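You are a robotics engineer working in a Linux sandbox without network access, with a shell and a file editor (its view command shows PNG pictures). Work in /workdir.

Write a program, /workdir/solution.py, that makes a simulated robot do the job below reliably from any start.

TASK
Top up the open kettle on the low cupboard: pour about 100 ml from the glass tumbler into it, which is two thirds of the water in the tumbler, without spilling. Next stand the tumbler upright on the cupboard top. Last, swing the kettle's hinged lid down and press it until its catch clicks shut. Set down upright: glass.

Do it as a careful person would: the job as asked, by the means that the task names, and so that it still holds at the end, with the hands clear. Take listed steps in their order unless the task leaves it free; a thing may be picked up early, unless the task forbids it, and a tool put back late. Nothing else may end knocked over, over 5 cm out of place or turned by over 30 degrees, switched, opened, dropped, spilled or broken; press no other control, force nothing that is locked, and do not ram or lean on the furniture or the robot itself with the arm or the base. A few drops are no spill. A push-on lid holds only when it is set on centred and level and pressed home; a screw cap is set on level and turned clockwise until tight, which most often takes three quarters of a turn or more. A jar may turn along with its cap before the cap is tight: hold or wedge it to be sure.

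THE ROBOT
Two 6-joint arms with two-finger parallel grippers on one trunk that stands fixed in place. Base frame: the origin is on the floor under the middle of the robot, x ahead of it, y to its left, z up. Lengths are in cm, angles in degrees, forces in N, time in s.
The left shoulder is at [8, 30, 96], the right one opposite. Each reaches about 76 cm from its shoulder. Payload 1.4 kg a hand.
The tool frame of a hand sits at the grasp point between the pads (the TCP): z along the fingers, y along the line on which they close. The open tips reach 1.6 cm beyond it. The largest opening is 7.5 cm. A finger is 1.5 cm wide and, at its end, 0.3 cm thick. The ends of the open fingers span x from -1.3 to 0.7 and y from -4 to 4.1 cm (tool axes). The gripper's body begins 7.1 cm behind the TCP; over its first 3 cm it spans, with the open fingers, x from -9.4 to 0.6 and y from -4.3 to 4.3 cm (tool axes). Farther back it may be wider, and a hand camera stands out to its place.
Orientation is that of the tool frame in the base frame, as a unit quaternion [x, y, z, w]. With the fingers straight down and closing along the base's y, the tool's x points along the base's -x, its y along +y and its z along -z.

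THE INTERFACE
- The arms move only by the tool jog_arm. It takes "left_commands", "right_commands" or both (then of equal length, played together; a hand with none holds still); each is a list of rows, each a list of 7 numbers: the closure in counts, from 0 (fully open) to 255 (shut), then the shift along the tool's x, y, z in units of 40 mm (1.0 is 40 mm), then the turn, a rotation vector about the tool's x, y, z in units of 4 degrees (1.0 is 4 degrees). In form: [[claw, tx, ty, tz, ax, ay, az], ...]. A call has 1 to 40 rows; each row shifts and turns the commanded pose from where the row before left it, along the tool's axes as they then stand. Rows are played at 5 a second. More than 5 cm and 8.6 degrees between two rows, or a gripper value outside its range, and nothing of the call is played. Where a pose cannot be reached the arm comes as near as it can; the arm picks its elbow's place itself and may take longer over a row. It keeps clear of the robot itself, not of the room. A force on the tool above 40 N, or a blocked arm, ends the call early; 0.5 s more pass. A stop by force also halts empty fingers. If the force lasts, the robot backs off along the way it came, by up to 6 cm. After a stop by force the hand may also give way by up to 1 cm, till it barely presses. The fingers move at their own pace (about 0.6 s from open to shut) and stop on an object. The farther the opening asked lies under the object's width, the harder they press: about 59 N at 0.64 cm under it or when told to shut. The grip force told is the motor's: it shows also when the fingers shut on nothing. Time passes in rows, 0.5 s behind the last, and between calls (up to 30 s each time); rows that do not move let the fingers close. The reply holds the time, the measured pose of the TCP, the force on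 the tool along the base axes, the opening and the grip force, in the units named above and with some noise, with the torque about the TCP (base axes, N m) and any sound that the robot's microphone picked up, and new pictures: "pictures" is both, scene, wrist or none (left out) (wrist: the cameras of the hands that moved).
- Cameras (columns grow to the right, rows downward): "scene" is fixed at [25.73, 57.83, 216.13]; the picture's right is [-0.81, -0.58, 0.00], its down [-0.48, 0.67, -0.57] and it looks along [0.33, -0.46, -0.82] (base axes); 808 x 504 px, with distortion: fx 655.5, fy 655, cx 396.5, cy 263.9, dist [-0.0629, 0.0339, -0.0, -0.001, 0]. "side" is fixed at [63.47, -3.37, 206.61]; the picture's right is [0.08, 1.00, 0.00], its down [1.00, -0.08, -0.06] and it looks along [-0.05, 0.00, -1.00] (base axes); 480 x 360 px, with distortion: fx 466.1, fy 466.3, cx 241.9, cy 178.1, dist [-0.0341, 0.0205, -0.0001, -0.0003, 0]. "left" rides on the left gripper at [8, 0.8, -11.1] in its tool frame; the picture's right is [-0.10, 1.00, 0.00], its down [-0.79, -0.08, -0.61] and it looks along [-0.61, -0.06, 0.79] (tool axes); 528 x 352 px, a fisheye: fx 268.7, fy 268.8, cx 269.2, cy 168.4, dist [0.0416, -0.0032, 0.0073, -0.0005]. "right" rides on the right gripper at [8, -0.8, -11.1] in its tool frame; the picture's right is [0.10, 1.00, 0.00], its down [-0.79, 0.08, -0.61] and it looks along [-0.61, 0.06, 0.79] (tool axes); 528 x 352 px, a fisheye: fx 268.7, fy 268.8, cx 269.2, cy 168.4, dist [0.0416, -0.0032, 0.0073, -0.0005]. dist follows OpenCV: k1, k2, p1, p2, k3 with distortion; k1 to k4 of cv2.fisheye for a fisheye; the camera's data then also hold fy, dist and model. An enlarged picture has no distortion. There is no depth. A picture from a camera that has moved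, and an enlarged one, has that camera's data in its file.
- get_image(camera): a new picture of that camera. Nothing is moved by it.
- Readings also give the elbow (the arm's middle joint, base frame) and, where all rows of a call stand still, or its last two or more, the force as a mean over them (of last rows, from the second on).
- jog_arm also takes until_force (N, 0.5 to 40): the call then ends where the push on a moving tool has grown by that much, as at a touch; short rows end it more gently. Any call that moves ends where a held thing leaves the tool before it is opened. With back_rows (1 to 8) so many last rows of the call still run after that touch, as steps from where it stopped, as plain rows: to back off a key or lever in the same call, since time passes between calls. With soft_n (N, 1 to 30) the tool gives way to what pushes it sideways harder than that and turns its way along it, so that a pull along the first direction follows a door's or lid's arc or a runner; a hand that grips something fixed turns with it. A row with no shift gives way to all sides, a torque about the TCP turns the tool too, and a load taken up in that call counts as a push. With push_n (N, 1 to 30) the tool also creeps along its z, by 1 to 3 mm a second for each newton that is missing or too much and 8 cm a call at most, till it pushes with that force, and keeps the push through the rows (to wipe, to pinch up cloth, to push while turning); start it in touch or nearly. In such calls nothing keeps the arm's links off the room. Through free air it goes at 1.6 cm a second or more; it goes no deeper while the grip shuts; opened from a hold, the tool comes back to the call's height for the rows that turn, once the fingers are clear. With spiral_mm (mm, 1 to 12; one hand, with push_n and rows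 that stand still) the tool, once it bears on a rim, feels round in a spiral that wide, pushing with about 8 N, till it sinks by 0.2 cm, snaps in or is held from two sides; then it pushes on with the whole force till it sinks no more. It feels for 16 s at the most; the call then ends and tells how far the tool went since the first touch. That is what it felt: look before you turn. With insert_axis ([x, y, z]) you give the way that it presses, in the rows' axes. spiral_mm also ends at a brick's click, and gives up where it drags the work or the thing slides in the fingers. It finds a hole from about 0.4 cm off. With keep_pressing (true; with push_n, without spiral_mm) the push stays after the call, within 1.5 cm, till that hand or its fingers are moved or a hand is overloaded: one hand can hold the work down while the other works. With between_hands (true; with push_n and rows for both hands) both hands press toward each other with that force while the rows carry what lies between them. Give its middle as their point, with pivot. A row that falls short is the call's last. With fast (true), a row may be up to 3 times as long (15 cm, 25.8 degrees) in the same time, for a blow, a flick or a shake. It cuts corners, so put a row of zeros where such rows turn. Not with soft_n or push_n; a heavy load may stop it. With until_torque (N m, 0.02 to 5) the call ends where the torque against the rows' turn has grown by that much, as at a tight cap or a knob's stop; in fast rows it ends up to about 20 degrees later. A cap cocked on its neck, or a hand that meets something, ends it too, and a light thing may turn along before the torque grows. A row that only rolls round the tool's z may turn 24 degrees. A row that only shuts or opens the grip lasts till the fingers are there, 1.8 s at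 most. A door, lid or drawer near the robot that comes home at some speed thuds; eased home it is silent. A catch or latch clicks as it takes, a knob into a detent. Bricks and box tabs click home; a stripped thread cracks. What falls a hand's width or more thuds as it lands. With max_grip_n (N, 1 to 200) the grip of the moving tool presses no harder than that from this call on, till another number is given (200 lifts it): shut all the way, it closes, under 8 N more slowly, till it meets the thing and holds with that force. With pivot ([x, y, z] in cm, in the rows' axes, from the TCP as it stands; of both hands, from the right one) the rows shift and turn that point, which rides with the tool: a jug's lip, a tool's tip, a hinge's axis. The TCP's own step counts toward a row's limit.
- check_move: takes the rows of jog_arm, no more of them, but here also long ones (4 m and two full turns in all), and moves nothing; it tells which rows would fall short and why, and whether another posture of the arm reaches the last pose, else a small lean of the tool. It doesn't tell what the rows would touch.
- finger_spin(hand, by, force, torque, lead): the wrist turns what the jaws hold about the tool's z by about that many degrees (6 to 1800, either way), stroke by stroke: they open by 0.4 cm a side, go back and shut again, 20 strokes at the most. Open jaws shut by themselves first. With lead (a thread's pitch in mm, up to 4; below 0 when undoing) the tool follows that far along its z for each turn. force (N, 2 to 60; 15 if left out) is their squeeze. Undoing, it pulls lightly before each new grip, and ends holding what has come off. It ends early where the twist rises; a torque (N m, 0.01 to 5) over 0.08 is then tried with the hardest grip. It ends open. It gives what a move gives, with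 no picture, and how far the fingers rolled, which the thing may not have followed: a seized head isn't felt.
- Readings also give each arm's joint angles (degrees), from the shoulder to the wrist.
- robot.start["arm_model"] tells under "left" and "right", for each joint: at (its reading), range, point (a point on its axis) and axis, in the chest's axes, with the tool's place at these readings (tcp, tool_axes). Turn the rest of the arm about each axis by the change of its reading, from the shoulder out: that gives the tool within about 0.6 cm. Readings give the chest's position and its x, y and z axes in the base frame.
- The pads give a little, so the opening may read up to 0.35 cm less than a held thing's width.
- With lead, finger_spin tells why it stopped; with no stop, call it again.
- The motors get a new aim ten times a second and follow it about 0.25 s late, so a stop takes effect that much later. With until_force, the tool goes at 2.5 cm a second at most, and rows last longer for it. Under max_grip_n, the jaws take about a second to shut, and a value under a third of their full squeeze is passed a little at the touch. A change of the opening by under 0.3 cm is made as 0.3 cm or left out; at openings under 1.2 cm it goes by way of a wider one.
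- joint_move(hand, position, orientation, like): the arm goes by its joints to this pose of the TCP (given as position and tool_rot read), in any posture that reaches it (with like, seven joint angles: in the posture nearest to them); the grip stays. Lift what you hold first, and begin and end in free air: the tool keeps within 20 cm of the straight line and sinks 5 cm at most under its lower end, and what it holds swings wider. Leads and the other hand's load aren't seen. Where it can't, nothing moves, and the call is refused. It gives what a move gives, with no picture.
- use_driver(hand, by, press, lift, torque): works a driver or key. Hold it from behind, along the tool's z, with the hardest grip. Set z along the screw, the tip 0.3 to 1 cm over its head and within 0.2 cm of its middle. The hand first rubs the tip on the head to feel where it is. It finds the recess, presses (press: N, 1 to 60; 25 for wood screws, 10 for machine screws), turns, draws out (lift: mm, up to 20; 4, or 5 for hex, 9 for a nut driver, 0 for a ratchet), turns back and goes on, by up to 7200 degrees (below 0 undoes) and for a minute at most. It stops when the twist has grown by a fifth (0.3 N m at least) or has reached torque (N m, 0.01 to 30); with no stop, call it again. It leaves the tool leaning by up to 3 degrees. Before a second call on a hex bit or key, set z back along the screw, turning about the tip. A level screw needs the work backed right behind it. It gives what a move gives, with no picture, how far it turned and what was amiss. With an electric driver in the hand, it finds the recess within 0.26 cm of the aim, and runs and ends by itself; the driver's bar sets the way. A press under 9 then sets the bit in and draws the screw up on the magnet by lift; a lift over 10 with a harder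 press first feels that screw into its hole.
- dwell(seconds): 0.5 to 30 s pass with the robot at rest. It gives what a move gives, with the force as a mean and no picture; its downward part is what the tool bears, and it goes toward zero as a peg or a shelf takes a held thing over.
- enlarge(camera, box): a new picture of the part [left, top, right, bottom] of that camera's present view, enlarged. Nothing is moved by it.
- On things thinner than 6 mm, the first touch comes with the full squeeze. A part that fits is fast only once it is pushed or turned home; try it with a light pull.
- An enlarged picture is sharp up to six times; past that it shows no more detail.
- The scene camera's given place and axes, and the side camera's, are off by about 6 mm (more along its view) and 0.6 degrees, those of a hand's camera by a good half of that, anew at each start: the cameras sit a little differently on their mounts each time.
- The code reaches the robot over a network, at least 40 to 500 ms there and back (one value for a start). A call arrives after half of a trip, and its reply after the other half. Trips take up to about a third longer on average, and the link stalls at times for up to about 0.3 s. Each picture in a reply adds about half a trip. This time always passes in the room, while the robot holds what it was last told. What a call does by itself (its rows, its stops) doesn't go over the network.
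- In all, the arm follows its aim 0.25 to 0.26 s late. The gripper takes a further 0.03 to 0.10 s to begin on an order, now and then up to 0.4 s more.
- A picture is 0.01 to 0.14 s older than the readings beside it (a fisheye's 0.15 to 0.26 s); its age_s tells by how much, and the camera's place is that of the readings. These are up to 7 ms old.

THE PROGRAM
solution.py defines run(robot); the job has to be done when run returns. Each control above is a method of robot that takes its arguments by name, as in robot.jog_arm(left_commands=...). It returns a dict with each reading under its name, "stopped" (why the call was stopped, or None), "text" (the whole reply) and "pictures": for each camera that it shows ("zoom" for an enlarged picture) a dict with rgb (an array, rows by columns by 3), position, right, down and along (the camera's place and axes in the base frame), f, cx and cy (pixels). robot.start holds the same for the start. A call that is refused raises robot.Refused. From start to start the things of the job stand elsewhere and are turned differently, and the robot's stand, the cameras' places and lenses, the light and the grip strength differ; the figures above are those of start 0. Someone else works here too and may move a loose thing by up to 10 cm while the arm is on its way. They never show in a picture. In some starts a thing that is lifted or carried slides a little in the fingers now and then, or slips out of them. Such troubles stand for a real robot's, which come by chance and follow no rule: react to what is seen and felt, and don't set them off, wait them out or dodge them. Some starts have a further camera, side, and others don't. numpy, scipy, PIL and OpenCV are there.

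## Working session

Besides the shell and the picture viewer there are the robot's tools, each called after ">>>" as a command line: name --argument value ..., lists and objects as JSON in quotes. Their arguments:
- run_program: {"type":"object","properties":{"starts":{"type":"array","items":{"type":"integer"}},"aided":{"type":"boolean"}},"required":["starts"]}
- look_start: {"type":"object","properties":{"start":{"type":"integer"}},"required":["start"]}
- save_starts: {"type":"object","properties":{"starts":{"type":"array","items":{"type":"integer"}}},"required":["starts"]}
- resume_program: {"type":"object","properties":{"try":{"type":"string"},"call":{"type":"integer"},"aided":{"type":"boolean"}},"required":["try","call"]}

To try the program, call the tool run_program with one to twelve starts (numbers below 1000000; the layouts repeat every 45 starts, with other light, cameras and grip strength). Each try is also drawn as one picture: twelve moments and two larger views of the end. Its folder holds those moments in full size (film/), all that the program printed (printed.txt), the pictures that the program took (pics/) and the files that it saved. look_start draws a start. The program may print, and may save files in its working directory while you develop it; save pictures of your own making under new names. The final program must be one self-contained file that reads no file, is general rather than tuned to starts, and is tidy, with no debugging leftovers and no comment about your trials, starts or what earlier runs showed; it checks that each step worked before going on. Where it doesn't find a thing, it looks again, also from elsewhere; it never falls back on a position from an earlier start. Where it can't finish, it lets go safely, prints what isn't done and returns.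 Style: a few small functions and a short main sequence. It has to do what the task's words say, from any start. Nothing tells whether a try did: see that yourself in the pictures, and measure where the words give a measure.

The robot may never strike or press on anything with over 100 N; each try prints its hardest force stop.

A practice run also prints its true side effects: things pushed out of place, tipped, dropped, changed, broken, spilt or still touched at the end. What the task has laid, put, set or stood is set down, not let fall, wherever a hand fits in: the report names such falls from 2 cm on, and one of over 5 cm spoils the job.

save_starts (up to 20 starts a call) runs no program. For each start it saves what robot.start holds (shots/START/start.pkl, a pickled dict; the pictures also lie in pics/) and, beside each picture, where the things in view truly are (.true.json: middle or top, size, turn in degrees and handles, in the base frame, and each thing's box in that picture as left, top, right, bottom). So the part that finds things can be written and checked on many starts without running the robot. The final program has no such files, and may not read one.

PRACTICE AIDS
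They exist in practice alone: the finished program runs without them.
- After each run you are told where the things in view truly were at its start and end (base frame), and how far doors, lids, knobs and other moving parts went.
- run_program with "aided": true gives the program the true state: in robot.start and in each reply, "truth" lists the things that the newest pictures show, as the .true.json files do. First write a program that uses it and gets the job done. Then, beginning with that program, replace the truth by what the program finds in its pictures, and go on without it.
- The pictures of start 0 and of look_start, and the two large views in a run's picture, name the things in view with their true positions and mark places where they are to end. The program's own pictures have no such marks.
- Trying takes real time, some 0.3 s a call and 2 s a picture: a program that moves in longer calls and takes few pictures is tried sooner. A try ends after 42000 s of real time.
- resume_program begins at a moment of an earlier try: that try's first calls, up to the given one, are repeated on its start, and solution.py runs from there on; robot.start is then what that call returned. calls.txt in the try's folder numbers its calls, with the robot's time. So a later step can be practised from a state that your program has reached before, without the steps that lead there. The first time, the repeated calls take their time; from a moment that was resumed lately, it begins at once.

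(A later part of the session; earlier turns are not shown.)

```bash
cd /workdir && cat build.sh && wc -l src/*.py && cat src/a_geom.py src/b_vision.py
```

```text
#!/bin/bash
# dev build: build.sh "dry=1,..."
cd /workdir
(cat src/[a-e]_*.py src/z_dev.py; echo "CFG=dict(dry=0,lidonly=0,stop=0,extra=0,rate=20,hold=6); CFG.update(dict($1))") > solution.py
  140 src/a_geom.py
  129 src/b_vision.py
  120 src/c_arm.py
  210 src/d_room.py
  221 src/e_steps.py
   47 src/z_dev.py
  867 total
"""Pours 100 ml from the tumbler into the kettle, stands the tumbler down and shuts the kettle's lid.

The left hand brings the tumbler to the cupboard's front edge. There the right hand can take it low and
level, with its camera hanging in front of the doors, which is the hold that reaches over the kettle.
Lengths are in cm and angles in degrees. A pose is (position, rotation matrix).
"""
from itertools import product

import cv2
import numpy as np
from scipy.spatial.transform import Rotation as Rot

X, Y, UP = np.eye(3)
TOP, DOOR = 80.0, 1.9                                   # the cupboard: height, thickness of its doors
GLASS_H, GLASS_FOOT, GLASS_RIM = 10.0, 3.03, 3.44       # the tumbler: height and outer radii
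FLOOR, BORE, GLASS_WEIGHT = 1.04, (2.93, 3.22), 2.2     # its inside, and its weight when empty (N)
RIM_Z, RIM_R = 19.6, 6.0                                # the kettle, whose x axis points to its handle
HINGE, LID_OPEN = np.array([6.2, 0, 19.9]), 82
WANTED_ML = 100
OVER_TILT = 6                                           # past the tilt that would keep the rest, as water takes time to flow
LOW_GRIP = 3.5                                          # how high the pouring hand holds the tumbler
CLOSE_UP = [110, 20, 430, 340]                          # the part of a hand's picture that lies round its fingers


class Stuck(Exception):
    """A step did not work."""


# ---------------------------------------------------------------- geometry
def rot(axis, deg):
    return Rot.from_rotvec(np.radians(deg) * np.asarray(axis, float)).as_matrix()


def turn_between(R0, R1):
    return Rot.from_matrix(R1 @ R0.T).as_rotvec(degrees=True)


def heading(deg):
    a = np.radians(deg)
    return np.stack([np.cos(a), np.sin(a), 0 * a], -1)


def azimuth(v):
    return np.degrees(np.arctan2(v[1], v[0]))


def aim(az, pitch):
    """Tool axes with the fingers toward az, pitched down, and the jaws level."""
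    return rot(UP, az) @ rot(Y, pitch + 90)


def eased(steps):
    return (1 - np.cos(np.linspace(0, np.pi, steps + 1)[1:])) / 2


def between(a, b, shares):
    turn = turn_between(a[1], b[1])
    return [(a[0] + s * (b[0] - a[0]), rot(turn, s) @ a[1]) for s in shares]


def water_ml(level, tilt=0):
    """Water in the tumbler up to a level on its axis or, when it is tilted, on its lower side."""
    z = np.linspace(FLOOR, GLASS_H, 300)
    r = np.interp(z, [FLOOR, GLASS_H], BORE)
    depth = (level - z) / max(np.tan(np.radians(tilt)), 1e-3) - BORE[1]
    half = np.arccos(np.clip(-depth / r, -1, 1))
    return np.mean(r ** 2 * (half - np.sin(2 * half) / 2)) * (GLASS_H - FLOOR)


def tilt_keeping(ml):
    """The tilt at which the tumbler holds just that much."""
    tilts = np.arange(88, 20, -1)
    return np.interp(ml, [water_ml(GLASS_H, t) for t in tilts], tilts)


def hand_hull(opening):
    """Points on the fingers, body, wrist and camera, in tool axes."""
    pts = []
    for z, back, thick in ((1.6, -.7, .3), (0, -2.1, .7), (-2, -3.9, 1.2), (-4, -5.7, 2.1), (-6, -9.4, 3.4), (-9, -9.4, 3.4)):
        wide = opening / 2 + np.array([0, thick])
        pts += [[x, y, z] for x in np.linspace(back, .8, 5) for y in (*wide, *-wide)]
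    pts += [[x, y, z] for x in (-9.4, -4.5, .9) for y in (-4.6, -1.5, 1.5, 4.6) for z in (-7.1, -11.5)]
    for z in (-16, -20, -24):
        pts += list(4.3 * heading(np.arange(0, 360, 60)) + [-4.5, 0, z])
    pts += [[x, y, z] for x in (4, 7, 10) for y in (-2, 2) for z in (-11, -14)]
    return np.array(pts)


OPEN_HAND = hand_hull(7.5)
GLASS_HULL = np.vstack([np.interp(z, [0, GLASS_H], [GLASS_FOOT, GLASS_RIM]) * heading(np.arange(0, 360, 30)) + z * UP
                        for z in np.linspace(0, GLASS_H, 6)])


def both(a, b):
    """Distance from the overlap of two shapes, given the distance from each."""
    return np.hypot(np.maximum(a, 0), np.maximum(b, 0)) + np.minimum(np.maximum(a, b), 0)


def kettle_gap(pts, kettle, with_lid=True):
    """Least distance of points (..., n, 3) from the kettle."""
    def ball(centre, radius):
        return np.linalg.norm(p - centre, axis=-1) - radius

    p = (pts - kettle[0]) @ kettle[1]
    x, y, z = np.moveaxis(p, -1, 0)
    body = both(np.hypot(x, y) - np.interp(z, [3, RIM_Z], [7.8, RIM_R]), z - RIM_Z)
    handle = both(abs(y) - 1.2, both(abs(x - 10) - 4.1, z - 19.2))
    spout, switch = ball([-6.6, 0, 18.5], 1.4), ball([5.5, -9.6, 2.2], 2.2)
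    lid = both(np.hypot(y, z - 26) - RIM_R, abs((p - [5.4, 0, 26]) @ [.99, 0, .14]) - .8)
    knob = ball([7.2, 0, 27.4], 1.4)
    return np.min([body, handle, spout, switch] + [lid, knob] * with_lid, 0).min(-1)


def cupboard_gap(pts, front):
    """Least distance of points (..., n, 3) from the cupboard and its door handles."""
    x, y, z = np.moveaxis(pts - front, -1, 0)
    return np.minimum(both(-DOOR - x, z), both(both(-6.4 - x, abs(y) - 5.6), z + 5)).min(-1)


def linkage(shoulder, p, R):
    """For tool poses: the arm's three pitch joints, their axis, and the reach (cm) that it has to spare."""
    upper, fore = 26.4, 25.2
    z = R[..., 2]
    wrist = p + R @ [-4.55, 0, -16.55] - shoulder
    out = wrist * [1, 1, 0] / np.hypot(wrist[..., :1], wrist[..., 1:2])
    axis = np.cross(UP, out)

    def leaning(angle):
        return np.sin(angle)[..., None] * out + np.cos(angle)[..., None] * UP

    lean = np.arctan2((z * out).sum(-1), z[..., 2])
    arm = wrist - 2 * out - 7.4 * leaning(lean)
    span = np.linalg.norm(arm, axis=-1)
    bend = np.arccos(np.clip((span ** 2 - upper ** 2 - fore ** 2) / (2 * upper * fore), -1, 1))
    lift = np.arctan2((arm * out).sum(-1), arm[..., 2]) - np.arctan2(fore * np.sin(bend), upper + fore * np.cos(bend))
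    pitch = np.degrees(lean - lift - bend) - 13.8
    yaw = np.degrees(np.arcsin(np.clip((z * axis).sum(-1), -1, 1)))
    roll = np.degrees(np.arccos(np.clip((R[..., 0] * leaning(lean + np.pi / 2)).sum(-1), -1, 1)))
    spare = np.min([upper + fore - span, (88 - abs(pitch)) / 5, (80 - abs(yaw)) / 5, (118 - roll) / 5], 0)
    return shoulder + 2 * out + np.array([arm, upper * leaning(lift), 0 * arm]), axis, spare


# ---------------------------------------------------------------- seeing
def project(view, pts):
    """Where a picture shows points: column + i * row."""
    d = (pts - np.asarray(view["position"])) @ np.array([view["right"], view["down"], view["along"]]).T
    ray = d[..., 0] + 1j * d[..., 1]
    angle = np.minimum(np.arctan2(abs(ray), d[..., 2]), 1.4)
    r = angle if view.get("model") == "fisheye" else np.tan(angle)
    k = view.get("dist", (0, 0))
    return view["cx"] + 1j * view["cy"] + view["f"] * r * (1 + k[0] * r ** 2 + k[1] * r ** 4) * ray / (abs(ray) + 1e-9)


def edge_map(view):
    """The direction (as a doubled angle) and clarity of the edge at each pixel."""
    light = cv2.GaussianBlur(np.log(view["rgb"].astype(np.float32) + 15), (0, 0), 1)
    slope = cv2.Sobel(light, -1, 1, 0) + 1j * cv2.Sobel(light, -1, 0, 1)
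    power = (abs(slope) ** 2).mean(-1)
    along = -(slope ** 2).mean(-1) / (power + 8 * np.median(power) + .002)
    return np.dstack([along.real, along.imag]).astype(np.float32)


def match(view, edges, lines):
    """How well short lines (..., n, 2, 3) lie on the picture's edges: 0 by chance, 1 at best."""
    a, b = np.moveaxis(project(view, lines), -1, 0)
    mid = ((a + b) / 2).astype(np.complex64).reshape(-1, a.shape[-1])
    found = cv2.remap(edges, mid.real.copy(), mid.imag.copy(), cv2.INTER_LINEAR).reshape(*a.shape, 2)
    way = (b - a) ** 2 / (abs(b - a) ** 2 + 1e-9)
    return (found[..., 0] * way.real + found[..., 1] * way.imag).mean(-1)


def fit(view, outline, pose, middle, spread):
    """Searches round a pose for the one whose outline matches best. Gives the pose and its match.

    spread says how far off the pose may be: along the thing's own axes and, about its middle, round them."""
    rng, edges, spread = np.random.default_rng(0), edge_map(view), np.array(spread, float)
    middle = middle * UP
    centre = pose[0] + pose[1] @ middle
    per_cm = abs(project(view, centre + view["right"]) - project(view, centre))

    def posed(change):
        R = pose[1] @ rot(change[..., 3:], 1)
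        return centre + change[..., :3] @ pose[1].T - R @ middle, R

    tries, best = rng.uniform(-spread, spread, (3000, 6)), np.zeros(6)
    for blur in np.geomspace(.45, .04, 14):
        p, R = posed(best)
        lines = outline((view["position"] - p) @ R)
        p, R = posed(tries)
        lines = (lines.reshape(-1, 3) @ R.swapaxes(1, 2) + p[:, None]).reshape(len(p), -1, 2, 3)
        score = match(view, cv2.GaussianBlur(edges, (0, 0), max(blur * per_cm, .7)), lines)
        order = np.argsort(.015 * ((tries / (spread + 1e-9)) ** 2).sum(1) - score)[:50]
        elite, best = tries[order], tries[order[0]]
        a, b, c = elite[rng.integers(50, size=(3, 550))]
        tries = np.vstack([elite, a + rng.random((550, 1)) * (b - c) + .3 * blur * np.minimum(spread, 4) * rng.uniform(-1, 1, a.shape)])
    return posed(best), score[order[0]]


def strokes(*curves):
    return np.concatenate([np.stack([c[:-1], c[1:]], 1) for c in curves])


def ring(z, radius, start=0, sweep=360):
    return radius * heading(start + np.linspace(0, sweep, 1 + round(sweep / 12))) + z * UP


def flanks(eye, low, high):
    """The two sides of a cone between (z, radius) low and high, as seen from the eye."""
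    z, r = np.linspace(low, high, 15).T
    slope = (high[1] - low[1]) / (high[0] - low[0])
    half = np.degrees(np.arccos(np.clip((r[0] + slope * (eye[2] - z[0])) / np.hypot(*eye[:2]), -1, 1)))
    return [r[:, None] * heading(azimuth(eye) + way * half) + z[:, None] * UP for way in (-1, 1)]


def waterline(level, *arc):
    return ring(level, np.interp(level, [FLOOR, GLASS_H], BORE), *arc)


def glass_outline(eye, level=None):
    near = azimuth(eye) - 72, 144
    foot = ring(0, GLASS_FOOT, *near) if eye[2] > 0 else ring(0, GLASS_FOOT - .1)
    return strokes(ring(GLASS_H, GLASS_RIM - .08), foot, ring(FLOOR, BORE[0], *near),
                   *flanks(eye, (0, GLASS_FOOT), (GLASS_H, GLASS_RIM)), *[waterline(level)] if level else [])


def kettle_outline(eye, lid_angle=LID_OPEN):
    turn = np.linspace(-180, 180, 31)
    rim = (RIM_R + 1.8 * np.exp(-((abs(turn) - 180) / 17) ** 2))[:, None] * heading(turn) + RIM_Z * UP
    lid = np.maximum(ring(.1, 5.9) - 6.3 * X, [-10.6, -9, 0]) @ rot(Y, lid_angle).T + HINGE
    grip = np.array([[7.5, 9, 10.2, 11.8, 12.5, 12.6, 12.7, 12.8, 12.9, 12.3, 10.9, 8.5], [0] * 12,
                     [18.1, 18.1, 18.1, 17.4, 15.7, 13, 11, 9, 6.6, 5.3, 4.7, 4.7]]).T
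    beside = np.cross(np.gradient(grip, axis=0), grip - eye)
    beside *= 1.1 / np.linalg.norm(beside, axis=1, keepdims=True)
    return strokes(rim, lid, grip + beside, grip - beside, ring(1.75, 7.85, azimuth(eye) - 84, 168),
                   *flanks(eye, (3, 7.85), (18, 6.2)))


def cupboard_outline(eye):
    """The top, the doors and their handles, from the middle of the top's front edge."""
    ends = [((0, 0, 0), (0, 40, 0)), ((-DOOR, 0, 0), (-DOOR, 40, 0)), ((-DOOR, 40, 0), (30, 40, 0)),
            ((-DOOR, 0, 0), (-DOOR, 0, -20)), ((-DOOR, 40, 0), (-DOOR, 40, -20)), ((-5.6, 4.6, -5), (-5.6, 4.6, -20))]
    half = strokes(*[np.linspace(a, b, 16) for a, b in ends])
    return np.vstack([half, half * [1, -1, 1]])


def finger_outline(eye):
    inner = np.linspace([-1.2, 3.75, .9], [-4.2, 3.75, -3.8], 12)
    outer = np.linspace([[.5, 4.1, .7], [.5, 4.9, -2.1]], [[.5, 4.9, -2.1], [.5, 6.3, -5.3]], 8, axis=1)
    half = strokes(inner, *outer)
    return np.vstack([half, half * [1, -1, 1]])


def water_level(view, glass):
    """The height of the water in a standing tumbler, from the far and the near side of its waterline."""
    edges, levels = cv2.GaussianBlur(edge_map(view), (0, 0), 1), np.arange(FLOOR + .5, GLASS_H - 1.5, .04)
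    toward = azimuth(view["position"] - glass)
    far, near = (match(view, edges, glass + [strokes(waterline(level, toward + side, 96)) for level in levels]) for side in (132, -48))
    pairs = (far[:, None] + near) * (abs(levels[:, None] - levels - .25) < .5)
    return levels[list(np.unravel_index(np.argmax(pairs), pairs.shape))].mean()


def zoom(robot, camera, view, centre, size):
    """An enlarged picture of a box in the room, or None where the camera's view does not hold it."""
    at = project(view, centre + np.array(list(product((-.5, .5), repeat=3))) * size)
    height, width = view["rgb"].shape[:2]
    box = np.clip([at.real.min(), at.imag.min(), at.real.max(), at.imag.max()], 0, [width - 1, height - 1] * 2)
    if min(box[2:] - box[:2]) < 30:
        return None
    return robot.enlarge(camera=camera, box=[int(b) for b in box])["pictures"]["zoom"]
```

```bash
cd /workdir && cat src/c_arm.py src/d_room.py
```

```text
# ---------------------------------------------------------------- moving
class Arm:
    """One arm, moved to tool poses in the room. Its command leads the goal by as much as it gives way."""

    STIFFNESS = 10, 80, 80      # of the wrist, elbow and shoulder, N m / rad

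    def __init__(self, robot, side):
        self.robot, self.side, self.reply = robot, side, robot.start
        way = 1 if side == "left" else -1
        self.shoulder = np.array(robot.start["chest position"]) + [6, 30 * way, 0]
        self.rest = np.array([31., 36 * way, 89]), aim(15 * way, 70)
        self.claw, self.heard = 0, ""
        self.load = 0               # downward force on the tool, N
        self.held = None            # the tumbler's pose in tool axes
        self.place = None           # where it is to be stood down
        self.skew = np.eye(3)       # turns the tool's axes as read into its true ones
        self.mount = None           # where its camera sees the TCP, in tool axes
        self.trim = np.zeros(6)     # what the lead has proved to lack
        self.goal = self.command = self.reading()

    def reading(self):
        return np.array(self.reply[self.side + "_position"]), Rot.from_quat(self.reply[self.side + "_tool_rot"]).as_matrix()

    def pose(self):
        p, R = self.reading()
        return p, self.skew @ R

    def led(self, p, R, extra=0, lift=-.3):
        """The command under which the arm rests at p, R with its load and an extra one. lift turns each joint up."""
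        R = self.skew.T @ R
        joints, axis, _ = linkage(self.shoulder, p, R)
        for joint, lever, stiffness in zip(joints, (p - joints) @ np.cross(axis, UP) / 100, self.STIFFNESS):
            turn = rot(axis, -np.degrees((self.load + extra) * lever / stiffness) - lift)
            p, R = joint + turn @ (p - joint), turn @ R
        return p + self.trim[:3], rot(self.trim[3:], 1) @ R

    def play(self, commands):
        """Steps through the commands, five a second."""
        rows = [[self.claw, *map(float, np.r_[(p - p0) @ R0, turn_between(R0, R) @ R0] / 4)]
                for (p0, R0), (p, R) in zip([self.command] + commands, commands)]
        try:
            self.reply = self.robot.jog_arm(**{self.side + "_commands": rows})
        except self.robot.Refused as why:
            raise Stuck(f"a move was refused ({why})")
        self.command = commands[-1]
        self.heard += str(self.reply.get("heard", ""))
        if self.reply["stopped"] or "out of reach" in self.reply["text"]:
            why = self.reply["stopped"] or "out of reach"
            self.reply = self.robot.dwell(seconds=.5)
            self.load *= self.has_glass()
            self.goal, self.trim = self.pose(), np.zeros(6)
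            self.command = self.led(*self.goal)
            raise Stuck(f"the {self.side} arm fell short ({why})")

    def follow(self, poses):
        self.goal = poses[-1]
        self.play([self.led(*pose) for pose in poses])

    def move(self, p, R, speed=12, spin=25):
        """Eases along a straight line to p, R. A load is lifted a little too far and let down, so friction helps bear it."""
        self.goal = p, R
        end = self.led(p, R)
        over = self.led(p, R, lift=1) if self.load else end
        far, turn = np.linalg.norm(over[0] - self.command[0]), np.linalg.norm(turn_between(self.command[1], over[1]))
        rows = int(np.clip(2 + 5 * max(far / speed, turn / spin), 6 if self.load else 2, 34))
        self.play(between(self.command, over, eased(rows)) + between(over, end, eased(6 if self.load else 0)))

    def settle(self, within=.2):
        """Trims the lead until the arm reads its goal."""
        before = self.trim
        for _ in range(5):
            p, R = self.pose()
            miss = np.r_[self.goal[0] - p, turn_between(R, self.goal[1])]
            off = max(np.linalg.norm(miss[:3]), np.linalg.norm(miss[3:]) / 4)
            if off < within:
                return
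            self.trim = self.trim + .8 * miss
            self.move(*self.goal, speed=4, spin=8)
        if off > 1.2:
            self.trim = before
            raise Stuck(f"the {self.side} hand is held up")

    def grip(self, claw):
        self.claw = claw
        self.play([self.command] * 5)

    def has_glass(self):
        return 6 < self.reply[self.side + "_grip_width"] < 7.1

    def above(self, height):
        """The tool pose that has the tumbler upright, so high over its place."""
        return holding((self.place[0] + height * UP, self.place[1]), self.held)

    def hull(self):
        hand = hand_hull(0) if self.claw and self.held is None else OPEN_HAND
        return hand if self.held is None else np.vstack([hand, GLASS_HULL @ self.held[1].T + self.held[0]])

    def picture(self, box=None):
        """The hand camera's picture, with the camera placed where it truly sits on the hand."""
        if box:
            view = self.robot.enlarge(camera=self.side, box=box)["pictures"]["zoom"]
        else:
            view = self.robot.get_image(camera=self.side)["pictures"][self.side]
        p, R = self.reading()
        if self.mount is None:
            self.mount = (fit(view, finger_outline, (p, R), 0, [1.3, 1.3, 1.3, 0, 0, 0])[0][0] - p) @ R
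        axes = {name: self.skew @ view[name] for name in ("right", "down", "along")}
        return {**view, **axes, "position": p + self.skew @ (view["position"] - R @ self.mount - p)}

    def look(self, view, outline, pose, middle, spread, least):
        """Finds an upright thing in a picture of this hand, and corrects the tool's axes by how it leans there."""
        (foot, R), score = fit(view, outline, pose, middle, spread)
        note("look", self.side, score, foot + R @ (middle * UP) - pose[0] - middle * UP, np.degrees(R[:2, 2]))  #DEV
        if score < least:
            return None
        p, lean = self.reading()[0], np.degrees(np.cross(R[:, 2], UP))
        self.skew = rot(lean, .8) @ self.skew
        return p + rot(lean, .8) @ (foot + R @ (middle * UP) - p) - middle * UP, rot(lean, 1) @ R


# ---------------------------------------------------------------- the room
class Room:
    """Where the kettle, the tumbler and the cupboard's front edge are."""

    WORK = np.array([67, 3, 88]), np.array([40, 66, 16])
    FARTHEST = 83
    LOOKOUTS = ([38, 26, 106], -25), ([44, 40, 104], -45)

    def __init__(self, robot, scout):
        self.robot, self.scout = robot, scout
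        self.error = np.zeros(3)        # of the scene camera
        self.kettle = self.glass = self.front = self.level = None
        self.lid = LID_OPEN

    def cameras(self):
        yield from (name for name in ("scene", "side") if name in self.robot.start["pictures"])
        for spot, az in self.LOOKOUTS:
            self.scout.move(np.array(spot, float), aim(az, 60))
            yield self.scout.side
        self.scout.move(*self.scout.rest)

    def picture(self, camera, centre, size):
        by_hand = camera == self.scout.side
        view = zoom(self.robot, camera, self.scout.picture() if by_hand else self.robot.start["pictures"][camera], centre, size)
        return view and {**view, "position": view["position"] - self.error * (camera == "scene")}

    def check(self, camera, outline, pose, height):
        """Looks closely for a thing near a pose; gives its pose and its match, and the picture."""
        view = self.picture(camera, pose[0] + height / 2 * UP, np.array([.7, .7, .8]) * height + 6)
        if view is None:
            return pose, 0, None
        sway = np.array([0, 0, 2, 4, 4, 0]) * (camera == self.scout.side)
        return *fit(view, outline, pose, height / 2, sway + [3, 3, 0, 0, 0, 8]), view

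    def search(self, name, outline, height, last, guesses, spread):
        """Looks where a thing last stood, then all over the cupboard with one camera after the other."""
        for camera in self.cameras():
            found = self.check(camera, outline, last, height) if last else (None, 0)
            if found[1] < .42 and (view := self.picture(camera, *self.WORK)):
                sway = np.array([0, 0, 2, 3, 3, 0]) * (camera == self.scout.side)
                fits = sorted((fit(view, outline, guess, height / 2, sway + spread) for guess in guesses), key=lambda f: -f[1])
                found = max((self.check(camera, outline, pose, height) for pose, _ in fits[:3]), key=lambda f: f[1])
            note("search", name, camera, found[1], found[0] and found[0][0])  #DEV
            if found[1] > .42 and found[0][0][0] < self.FARTHEST:
                if camera == self.scout.side:
                    self.scout.move(*self.scout.rest)
                return found
        raise Stuck(f"the {name} was not found")

    def kettle_outline(self, eye):
        return kettle_outline(eye, self.lid)

    def find_kettle(self):
        guesses = [(np.array([66, -8, TOP]), rot(UP, yaw)) for yaw in range(0, 360, 20)]
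        (foot, R), _, _ = self.search("kettle", self.kettle_outline, 30, self.kettle, guesses, [20, 20, 0, 0, 0, 12])
        self.kettle = np.r_[foot[:2], TOP], rot(UP, azimuth(R[:, 0]))

    def find_lid(self):
        """Tells whether the lid stands open or lies on the kettle."""
        def score(angle):
            return self.check("scene", lambda eye: kettle_outline(eye, angle), self.kettle, 30)[1]

        note("lid?", score(0), score(LID_OPEN))  #DEV
        self.lid = max((0, LID_OPEN), key=score)

    def find_glass(self):
        guesses = [(np.array([x, y, TOP]), np.eye(3)) for x in (54, 66, 78) for y in range(-6, 40, 12)]
        last = None if self.glass is None else (self.glass, np.eye(3))
        pose, _, view = self.search("tumbler", glass_outline, GLASS_H, last, guesses, [7, 7, 0, 0, 0, 0])
        self.glass, self.level = np.r_[pose[0][:2], TOP], water_level(view, pose[0])

    def glass_moved(self):
        (foot, _), score, _ = self.check("scene", glass_outline, (self.glass, np.eye(3)), GLASS_H)
        note("still", score, foot - self.glass)  #DEV
        return score < .25 or np.linalg.norm(foot - self.glass) > 1

    def find_front(self):
        for camera in self.cameras():
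            if view := self.picture(camera, np.array([55, -3, 72]), np.array([16, 80, 16])):
                fits = [fit(view, cupboard_outline, (np.array([x, -5, TOP]), np.eye(3)), 0, [4, 16, 0, 0, 0, 1])
                        for x in range(45, 70, 5)]
                (self.front, _), score = max(fits, key=lambda f: f[1])
                note("front", camera, score, self.front, np.array(sorted(f[1] for f in fits)))  #DEV
                if score > .2:
                    return
        raise Stuck("the cupboard's edge was not found")

    def correct(self, error):
        """Takes an error out of all that the scene camera has shown."""
        self.error, self.front, self.glass = self.error + error, self.front - error, self.glass - error
        self.kettle = self.kettle[0] - error, self.kettle[1]


# ---------------------------------------------------------------- planning
def leeway(arm, room, poses, hull, with_lid=True):
    """For each tool pose, the least of its clearance and its spare reach."""
    p, R = map(np.array, zip(*poses))
    pts = p[:, None] + hull @ R.swapaxes(1, 2)
    return np.min([kettle_gap(pts, room.kettle, with_lid), cupboard_gap(pts[:, :len(OPEN_HAND)], room.front),
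                   linkage(arm.shoulder, p, R)[2] - .5], 0)


def travel(arm, room, p, R):
    """Moves to a pose, drawing back toward the robot as far as is needed to get round the kettle."""
    def stops(x):
        return [arm.goal, *[(np.minimum(q, [x, 99, 199]), turned) for q, turned in (arm.goal, (p, R))], (p, R)]

    def cost(way):
        total = 0
        for a, b in zip(way, way[1:]):
            tight = np.maximum(3.5 - leeway(arm, room, between(a, b, np.linspace(0, 1, 12)), arm.hull()), 0)
            total += np.linalg.norm(b[0] - a[0]) * (1 + 10 * np.mean(tight ** 2))
        return total

    for q, turned in min((stops(room.kettle[0][0] - back) for back in (-99, *range(8, 32, 4))), key=cost)[1:]:
        if np.linalg.norm(q - arm.goal[0]) + np.linalg.norm(turned - arm.goal[1]) > .01:
            arm.move(q, turned)


def holding(glass, held):
    """The tool pose that puts the held tumbler at a pose."""
    R = glass[1] @ held[1].T
    return glass[0] - R @ held[0], R


def hold(height, pitch, back=0):
    """The tumbler's pose in tool axes when the fingers take it at that height."""
    R = aim(0, pitch).T
    return R @ [back, 0, -height], R


def grip_height(pitch, low):
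    """How high the fingers go in, so that the camera under them clears the top."""
    return 5.5 if low else max(5.5, 12 - pitch / 4)


def approach_leeway(arm, room, spot, low, az, pitch):
    holds = [hold(grip_height(pitch, low), pitch, back) for back in (0, 8)] + [hold(LOW_GRIP + up, 0) for up in (0, 8)] * low
    return leeway(arm, room, [holding((spot, rot(UP, az)), held) for held in holds], OPEN_HAND).min()


def best_approach(arm, room, spot, low):
    """The roomiest way to take the tumbler at a spot: its rating, its direction and the hand's pitch going in."""
    def rated(az, pitch):
        room_left = min(approach_leeway(arm, room, spot, low, az, pitch), 2.5)
        return room_left - .03 * (30 - pitch) - .004 * abs(az - outward), az, pitch

    outward = azimuth(spot - arm.shoulder)
    return max(rated(outward + off, pitch) for off in range(-42, 25, 3) for pitch in (30, 24, 18) + (13,) * low)


def handover_spot(left, right, room):
    """The place by the front edge that suits both hands best, and the left hand's direction there."""
    def rated(inside, y):
        spot = np.array([room.front[0] + inside, room.kettle[0][1] + y, TOP])
        giving, az, _ = best_approach(left, room, spot, False)
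        carried = np.linspace(room.glass, spot, 8)[1:, None] + GLASS_HULL
        worst = min(giving, best_approach(right, room, spot, True)[0], kettle_gap(carried, room.kettle).min() - 1.5)
        return worst + .05 * min(kettle_gap(spot + GLASS_HULL, room.kettle), 6) + .2 * inside, spot, az

    return max((rated(inside, y) for inside in (3.5, 4.5) for y in range(13, 38)), key=lambda r: r[0])[1:]


def pouring(room, held, way, tilt, rise=0):
    """The tool pose for a tilt. way: the tumbler's side that pours, the direction, the lip's place over the opening."""
    side, toward, lip = way
    R, full = (rot(UP, toward) @ rot(Y, t) @ rot(UP, -side) for t in (tilt, 68))
    pivot = room.kettle[0] + (RIM_Z + rise) * UP + rot(UP, toward) @ lip
    pivot -= full @ (GLASS_RIM * heading(side) + (GLASS_H - LOW_GRIP) * UP)
    return holding((pivot - LOW_GRIP * R[:, 2], R), held)


def best_pour(arm, room):
    def rated(way):
        side, _, lip = way
        room_left = leeway(arm, room, [pouring(room, arm.held, way, t) for t in (20, 35, 52, 76)], hull).min()
        return min(room_left, 1.8) - .2 * lip[2] - .15 * abs(lip[1]) - .1 * abs(lip[0] + 1) - .02 * abs(abs(side) - 55)

    def reaches(way):
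        return linkage(arm.shoulder, *pouring(room, arm.held, way, 76))[2] > -1

    hull = arm.hull()
    ways = [way for way in product((-75, -60, -45, 45, 60, 75), range(-180, 180, 10), [(-1, 0, 4)]) if reaches(way)]
    lips = list(product((-2.5, -1, .5), (-2, -1, 0, 1, 2), (3.5, 4.5, 5.5)))
    best = sorted(ways, key=rated)[-12:]
    return max(((side, toward, lip) for side, toward, _ in best for lip in lips), key=rated)


def on_lid(kettle, way, angle, off):
    """The tool pose that has the fingertips beside the lid's knob, so far off its outer face."""
    side, az, pitch = way
    R = aim(az, pitch)
    return kettle[0] + kettle[1] @ (HINGE + rot(Y, angle) @ [-8, 3.1 * side, off]) - 1.3 * R[:, 2], R


def best_push(arms, room):
    def rated(choice):
        arm, way = choice
        start = leeway(arm, room, [on_lid(room.kettle, way, LID_OPEN, 6)], hand_hull(0))
        swing = leeway(arm, room, [on_lid(room.kettle, way, a, 1.5) for a in (80, 55, 25, 0)], hand_hull(0)[20:], False)
        knob = kettle[0] + kettle[1] @ [-1.3, 0, 22]
        p, R = on_lid(kettle, way, 0, 1.2)
        beside = np.linalg.norm(p + hand_hull(0) @ R.T - knob, axis=1).min() - .5
        return min(start.min(), swing.min(), beside, 2) + .02 * way[2] - .003 * abs(way[1] - azimuth(kettle[0] - arm.shoulder))

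    kettle = room.kettle
    return max(((arm, (side, azimuth(kettle[0] - arm.shoulder) + off, pitch)) for arm in arms for side in (-1, 1)
                for off in range(-30, 31, 10) for pitch in range(10, 50, 5)), key=rated)
```

```bash
cd /workdir && cat src/e_steps.py src/z_dev.py; cat sn.sh
```

```text
# ---------------------------------------------------------------- handling the tumbler
def close_in(arm, room, low):
    """Looks at the tumbler from nearer and nearer until the fingers are lined up; gives its pose and the hand's pitch."""
    _, az, pitch = best_approach(arm, room, room.glass, low)
    glass, spread = room.glass, [4.5, 4.5, 3, 6, 6, 0]
    travel(arm, room, *holding((glass, rot(UP, az)), hold(13, pitch + 15, 16)))
    for back, in_view_from_above in ((8, True), (4, True), (4, False)):
        arm.settle()
        seen = arm.look(arm.picture(CLOSE_UP), lambda eye: glass_outline(eye, room.level), (glass, np.eye(3)), 5, spread, .18)
        if seen is None or in_view_from_above and room.glass_moved():
            raise Stuck("the tumbler is no longer in front of the hand")
        glass, spread = seen[0], [1.8, 1.8, 1.5, 3, 3, 0]
        room.correct((room.glass - glass) * [1, 1, 0])
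        if back == 8 or approach_leeway(arm, room, room.glass, low, az, pitch) < .5:
            _, az, pitch = best_approach(arm, room, room.glass, low)
        note("appr", az, pitch, approach_leeway(arm, room, room.glass, low, az, pitch))  #DEV
        arm.move(*holding((glass, rot(UP, az)), hold(grip_height(pitch, low), pitch, back)), speed=7)
    return (glass, rot(UP, az)), pitch


def pick_up(arm, room, low):
    """Takes the tumbler, low and level or from above, and lifts it a little."""
    place, pitch = close_in(arm, room, low)
    for held in [hold(grip_height(pitch, low), pitch)] + [hold(LOW_GRIP, 0, .2)] * low:
        arm.move(*holding(place, held), speed=4, spin=18)
        arm.settle()
    tell("at", arm)  #DEV
    arm.grip(255)
    if not arm.has_glass():
        raise Stuck("the fingers missed the tumbler")
    arm.held, arm.place, arm.load = held, place, GLASS_WEIGHT + water_ml(room.level) / 100
    arm.move(*arm.above(3), speed=6)
    tell("lifted", arm)  #DEV
    look_at_held(arm)


def look_at_held(arm):
    """Checks that the tumbler is in the fingers, and finds how it sits there."""
    if not arm.has_glass():
        raise Stuck("the tumbler has slipped from the fingers")
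    view, (p, R) = arm.picture(CLOSE_UP), arm.pose()
    glass, score = fit(view, glass_outline, (p + R @ arm.held[0], R @ arm.held[1]), 3, [1.2, 1.2, 1.5, 4, 10, 0])
    note("held", score, (glass[0] - p) @ R - arm.held[0], turn_between(arm.held[1], R.T @ glass[1]))  #DEV
    if score > .2:
        arm.held = (glass[0] - p) @ R, R.T @ glass[1]


def put_down(arm, room):
    """Stands the tumbler at the arm's place, lets go and draws the hand back."""
    travel(arm, room, *arm.above(3))
    look_at_held(arm)
    arm.move(*arm.above(1.5), speed=6)
    arm.settle(.3)
    tell("over", arm)  #DEV
    arm.load, arm.goal = 0, arm.above(0)
    arm.play(between(arm.command, arm.led(*arm.goal), eased(14)))
    tell("down", arm)  #DEV
    room.glass = np.r_[arm.place[0][:2], TOP]
    let_go(arm, room)


def let_go(arm, room):
    """Opens the hand, backs it straight off and brings it to rest."""
    arm.load, arm.held = 0, None
    arm.grip(0)
    tell("open", arm)  #DEV
    p, R = arm.goal
    if np.linalg.norm(p - arm.rest[0]) > 10:
        arm.move(p - 8 * heading(azimuth(R[:, 2])) + UP, R, speed=6)
    travel(arm, room, *arm.rest)


def withdraw(arm, room, why):
    """After a mishap: brings the hand to rest, standing the tumbler down first if it holds it."""
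    for _ in range(3):
        print("Drawing back, as", why)
        note("AGAIN", why)  #DEV
        try:
            return put_down(arm, room) if arm.held and arm.has_glass() else let_go(arm, room)
        except Stuck as again:
            why = again
    raise why


# ---------------------------------------------------------------- pouring
def line_up(arm, room, tilt):
    """Brings the tumbler to the kettle's opening, tilted but not yet pouring; gives the way to pour."""
    arm.move(*arm.above(8), speed=7)
    room.find_kettle()
    way = best_pour(arm, room)
    note("way", way[0], way[1], np.array(way[2]))  #DEV
    travel(arm, room, *pouring(room, arm.held, way, 0, 3))
    tell("by", arm)  #DEV
    for rise, spread in ((3, [2.5, 2.5, 2.5, 6, 6, 5]), (0, [1, 1, 1, 3, 3, 3])):
        look_at_held(arm)
        arm.move(*pouring(room, arm.held, way, tilt, rise), speed=5, spin=14)
        arm.settle(.5)
        tell("rdy", arm)  #DEV
        seen = arm.look(arm.picture(), kettle_outline, room.kettle, RIM_Z, spread, .2)
        if seen is None:
            raise Stuck("the kettle is no longer under the tumbler")
        room.kettle = seen
    look_at_held(arm)
    arm.move(*pouring(room, arm.held, way, tilt), speed=3, spin=6)
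    arm.settle(.3)
    return way


def pour(arm, room, keep):
    """Tips the tumbler briskly, so that the water leaves its lip cleanly, and rights it when just so much is left."""
    start, end = min(tilt_keeping(water_ml(room.level)) - 12, 36), tilt_keeping(keep) + OVER_TILT
    way = line_up(arm, room, start)
    tell("go%.1f" % start, arm); peek(arm, room)  #DEV
    note("end lee", leeway(arm, room, [pouring(room, arm.held, way, end)], arm.hull()), linkage(arm.shoulder, *pouring(room, arm.held, way, end))[2])  #DEV
    if CFG["dry"]: end = start + 4  #DEV
    tilts = np.r_[np.linspace(start, end, 11)[1:], [end] * 5, np.linspace(end, 20, 11)[1:]]
    try:
        arm.follow([pouring(room, arm.held, way, tilt) for tilt in tilts])
    finally:
        arm.load = GLASS_WEIGHT + keep / 100
        arm.move(*pouring(room, arm.held, way, 0, 2))
    tell("up", arm); peek(arm, room)  #DEV
    look_at_held(arm)


def top_up(left, right, room):
    """Pours, after handing the tumbler over where need be, until it stands again with the right amount left."""
    room.find_glass()
    full = water_ml(room.level)
    keep, poured = np.clip(full - (WANTED_ML + full * 2 / 3) / 2, 35, 70), False
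    for _ in range(9):
        room.find_kettle()
        room.find_glass()
        note("room", room.glass, room.level, water_ml(room.level), best_approach(right, room, room.glass, True)[0])  #DEV
        if poured: note("poured", full - water_ml(room.level), "of", full, "aim", full - keep)  #DEV
        if poured and CFG["dry"]: return  #DEV
        if poured and water_ml(room.level) < keep + 12:
            print(f"Poured about {full - water_ml(room.level):.0f} ml of {full:.0f} ml; the tumbler stands.")
            return
        handed_over = np.linalg.norm(handover_spot(left, right, room)[0] - room.glass) < 1.5
        arm = right if best_approach(right, room, room.glass, True)[0] > (-.5 if handed_over else 1.6) else left
        try:
            pick_up(arm, room, low=arm is right)
            if arm is right:
                pour(right, room, keep)
                poured = True
            else:
                spot, az = handover_spot(left, right, room)
                left.place = np.r_[spot[:2], left.place[0][2]], rot(UP, az)
            put_down(arm, room)
        except Stuck as why:
            withdraw(arm, room, why)
    raise Stuck("the tumbler could not be emptied far enough")


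# ---------------------------------------------------------------- the lid
def lay_fingers_on_lid(arm, room, az):
    """Looks at the kettle from close by, then swings the lid down with the shut fingers if it stands open."""
    travel(arm, room, room.kettle[0] + 26 * UP - 21 * heading(az), aim(az, 38))
    arm.settle()
    seen = arm.look(arm.picture(), room.kettle_outline, room.kettle, RIM_Z, [3, 3, 3, 6, 6, 6], .25)
    if seen is None:
        raise Stuck("the kettle is no longer in front of the hand")
    room.kettle = seen
    way = best_push([arm], room)[1]
    note("push", arm.side, np.array(way))  #DEV
    arm.grip(255)
    travel(arm, room, *on_lid(seen, way, room.lid, 6))
    arm.settle()
    tell("lid0", arm); peek(arm, room)  #DEV
    arm.move(*on_lid(seen, way, room.lid, 1.5), speed=5)
    arm.follow([on_lid(seen, way, angle, 1.5) for angle in np.linspace(room.lid, 0, 20)])
    arm.goal, room.lid = on_lid(seen, way, 0, 1), 0
    tell("lid1", arm); peek(arm, room)  #DEV


def press_home(arm):
    """Presses down and lets up, harder each time, until the catch clicks; then lifts the fingers off."""
    for force in (10, 14, 18, 22, 27, 32):
        if "click" not in arm.heard:
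            arm.play([arm.led(*arm.goal, -push) for push in np.interp(range(28), [-1, 13, 15, 27], [0, force, force, 0])])
            tell("press%d" % force, arm)  #DEV
    arm.move(arm.goal[0] + 6 * UP, arm.goal[1], speed=6)


def shut_lid(arms, room):
    for _ in range(4):
        room.find_kettle()
        arm, (_, az, _) = best_push(arms, room)
        arm.heard = ""
        try:
            lay_fingers_on_lid(arm, room, az)
            press_home(arm)
            travel(arm, room, *arm.rest)
        except Stuck as why:
            withdraw(arm, room, why)
        room.find_lid()
        peek(arm, room)  #DEV
        if "click" in arm.heard and room.lid == 0:
            print("The lid has clicked shut.")
            return
    raise Stuck("its catch did not click")


def run(robot):
    left, right = Arm(robot, "left"), Arm(robot, "right")
    room = Room(robot, left)
    left_to_do = "pouring, standing the tumbler down and shutting the lid"
    try:
        for arm in (right, left):
            arm.move(*arm.rest)
        room.find_front()
        if CFG["lidonly"]: return shut_lid((right, left), room)  #DEV
        top_up(left, right, room)
        if CFG["stop"]: return  #DEV
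        left_to_do = "shutting the lid"
        shut_lid((right, left), room)
    except Stuck as why:
        print(f"Not done: {left_to_do}, as {why}.")


import pickle, re
class Rec:
    def __init__(s,robot):
        s.r=robot; s.start=robot.start; s.Refused=robot.Refused; s.log=[('start',{},s.strip(robot.start))]; s.truth={}; s.keep(robot.start)
    def keep(s,r):
        for t in r.get('truth') or []: s.truth[t['name']]=t
    def strip(s,r):
        o={k:v for k,v in r.items() if k not in('pictures','scene','left','right','side')}
        o['pictures']={c:{k:v for k,v in p.items() if k!='rgb'} for c,p in r.get('pictures',{}).items()}
        return o
    def __getattr__(s,n):
        def f(**kw):
            r=getattr(s.r,n)(**kw); s.log.append((n,kw,s.strip(r))); s.keep(r); return r
        return f
NOTES=[]
def fmt(x):
    if isinstance(x,np.ndarray): return '['+' '.join('%.2f'%v for v in x.ravel())+']'
    return '%.2f'%x if isinstance(x,(float,np.floating)) else str(x)
def note(*a): NOTES.append('%d '%(len(REC.log)-1)+' '.join(map(fmt,a)))
def tell(tag,a):
    p,R=a.pose();r=a.reply;g=REC.truth.get('brush glass');l=REC.truth.get('kettle lid')
    if g and CFG.get('truth',1) and not tag.startswith(('press','end')):
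        a.robot.get_image(camera='scene');g=REC.truth['brush glass'];l=REC.truth['kettle lid']
    extra=[f'{k}={v}' for k,v in r.items() if re.search('sound|heard|click|thud|mic',k+' '+(v if isinstance(v,str) and k!='text' else ''))]
    extra+=[l[:60] for l in r['text'].split('\n') if 'out of reach' in l]
    if tag[:3] in('lid','pre'): t=('lid',l and l['now'],'F',np.array(r[a.side+'_contact_force']))
    elif a.held is not None: t=('est',p+R@(a.held[0]+5*a.held[1][:,2]),np.degrees(np.arccos(min(1,(R@a.held[1])[2,2]))),'true',g and g['centre'],g and g['tilt'],'w',r[a.side+'_grip_width'])
    else: t=('p',p,'true',g and g['centre'],g and g['tilt'])
    note(tag,a.side[0],'t',r['time'],'miss',np.r_[a.goal[0]-p,turn_between(R,a.goal[1])],'trim',a.trim,*t,*extra)
def peek(a,room):
    if CFG.get('peek',1): room.picture('scene',room.kettle[0]+22*UP,np.array([20,20,14]))
main=run
def run(robot):
    global REC
    REC=robot=Rec(robot)
    for k,v in CFG.items():
        if isinstance(v,dict): CFG[k]=v.get(round(robot.start['pictures']['scene']['f'],1),v[None])
    try: main(robot)
    except Stuck as e: print('STUCK',e)
    except Exception as e:
        import traceback; print('CRASH',traceback.format_exc()[-400:])
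    finally:
        pickle.dump(robot.log,open('log.pkl','wb'));open('notes.txt','w').write('\n'.join(NOTES)+'\n')
        for n in NOTES:
            if re.search('poured',n) and CFG['stop']: print(n)
#!/bin/bash
# short notes: sn.sh run [regex]
grep -E "${2:-.}" /workdir/runs/$1/notes.txt | python3 -c "
import sys,re
for l in sys.stdin:
    l=re.sub(r'\[(-?\d+\.\d\d ?){6}\]',lambda m:'['+' '.join('%.1f'%float(x) for x in m.group(0)[1:-1].split())+']',l)
    print(l.replace('-0.0 ','0 ').replace(' 0.0 ',' 0 ').replace(', ',' ').rstrip()[:190])"
```

```bash
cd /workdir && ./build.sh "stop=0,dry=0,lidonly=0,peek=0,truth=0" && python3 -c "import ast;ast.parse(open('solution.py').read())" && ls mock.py
```

```text
mock.py
```

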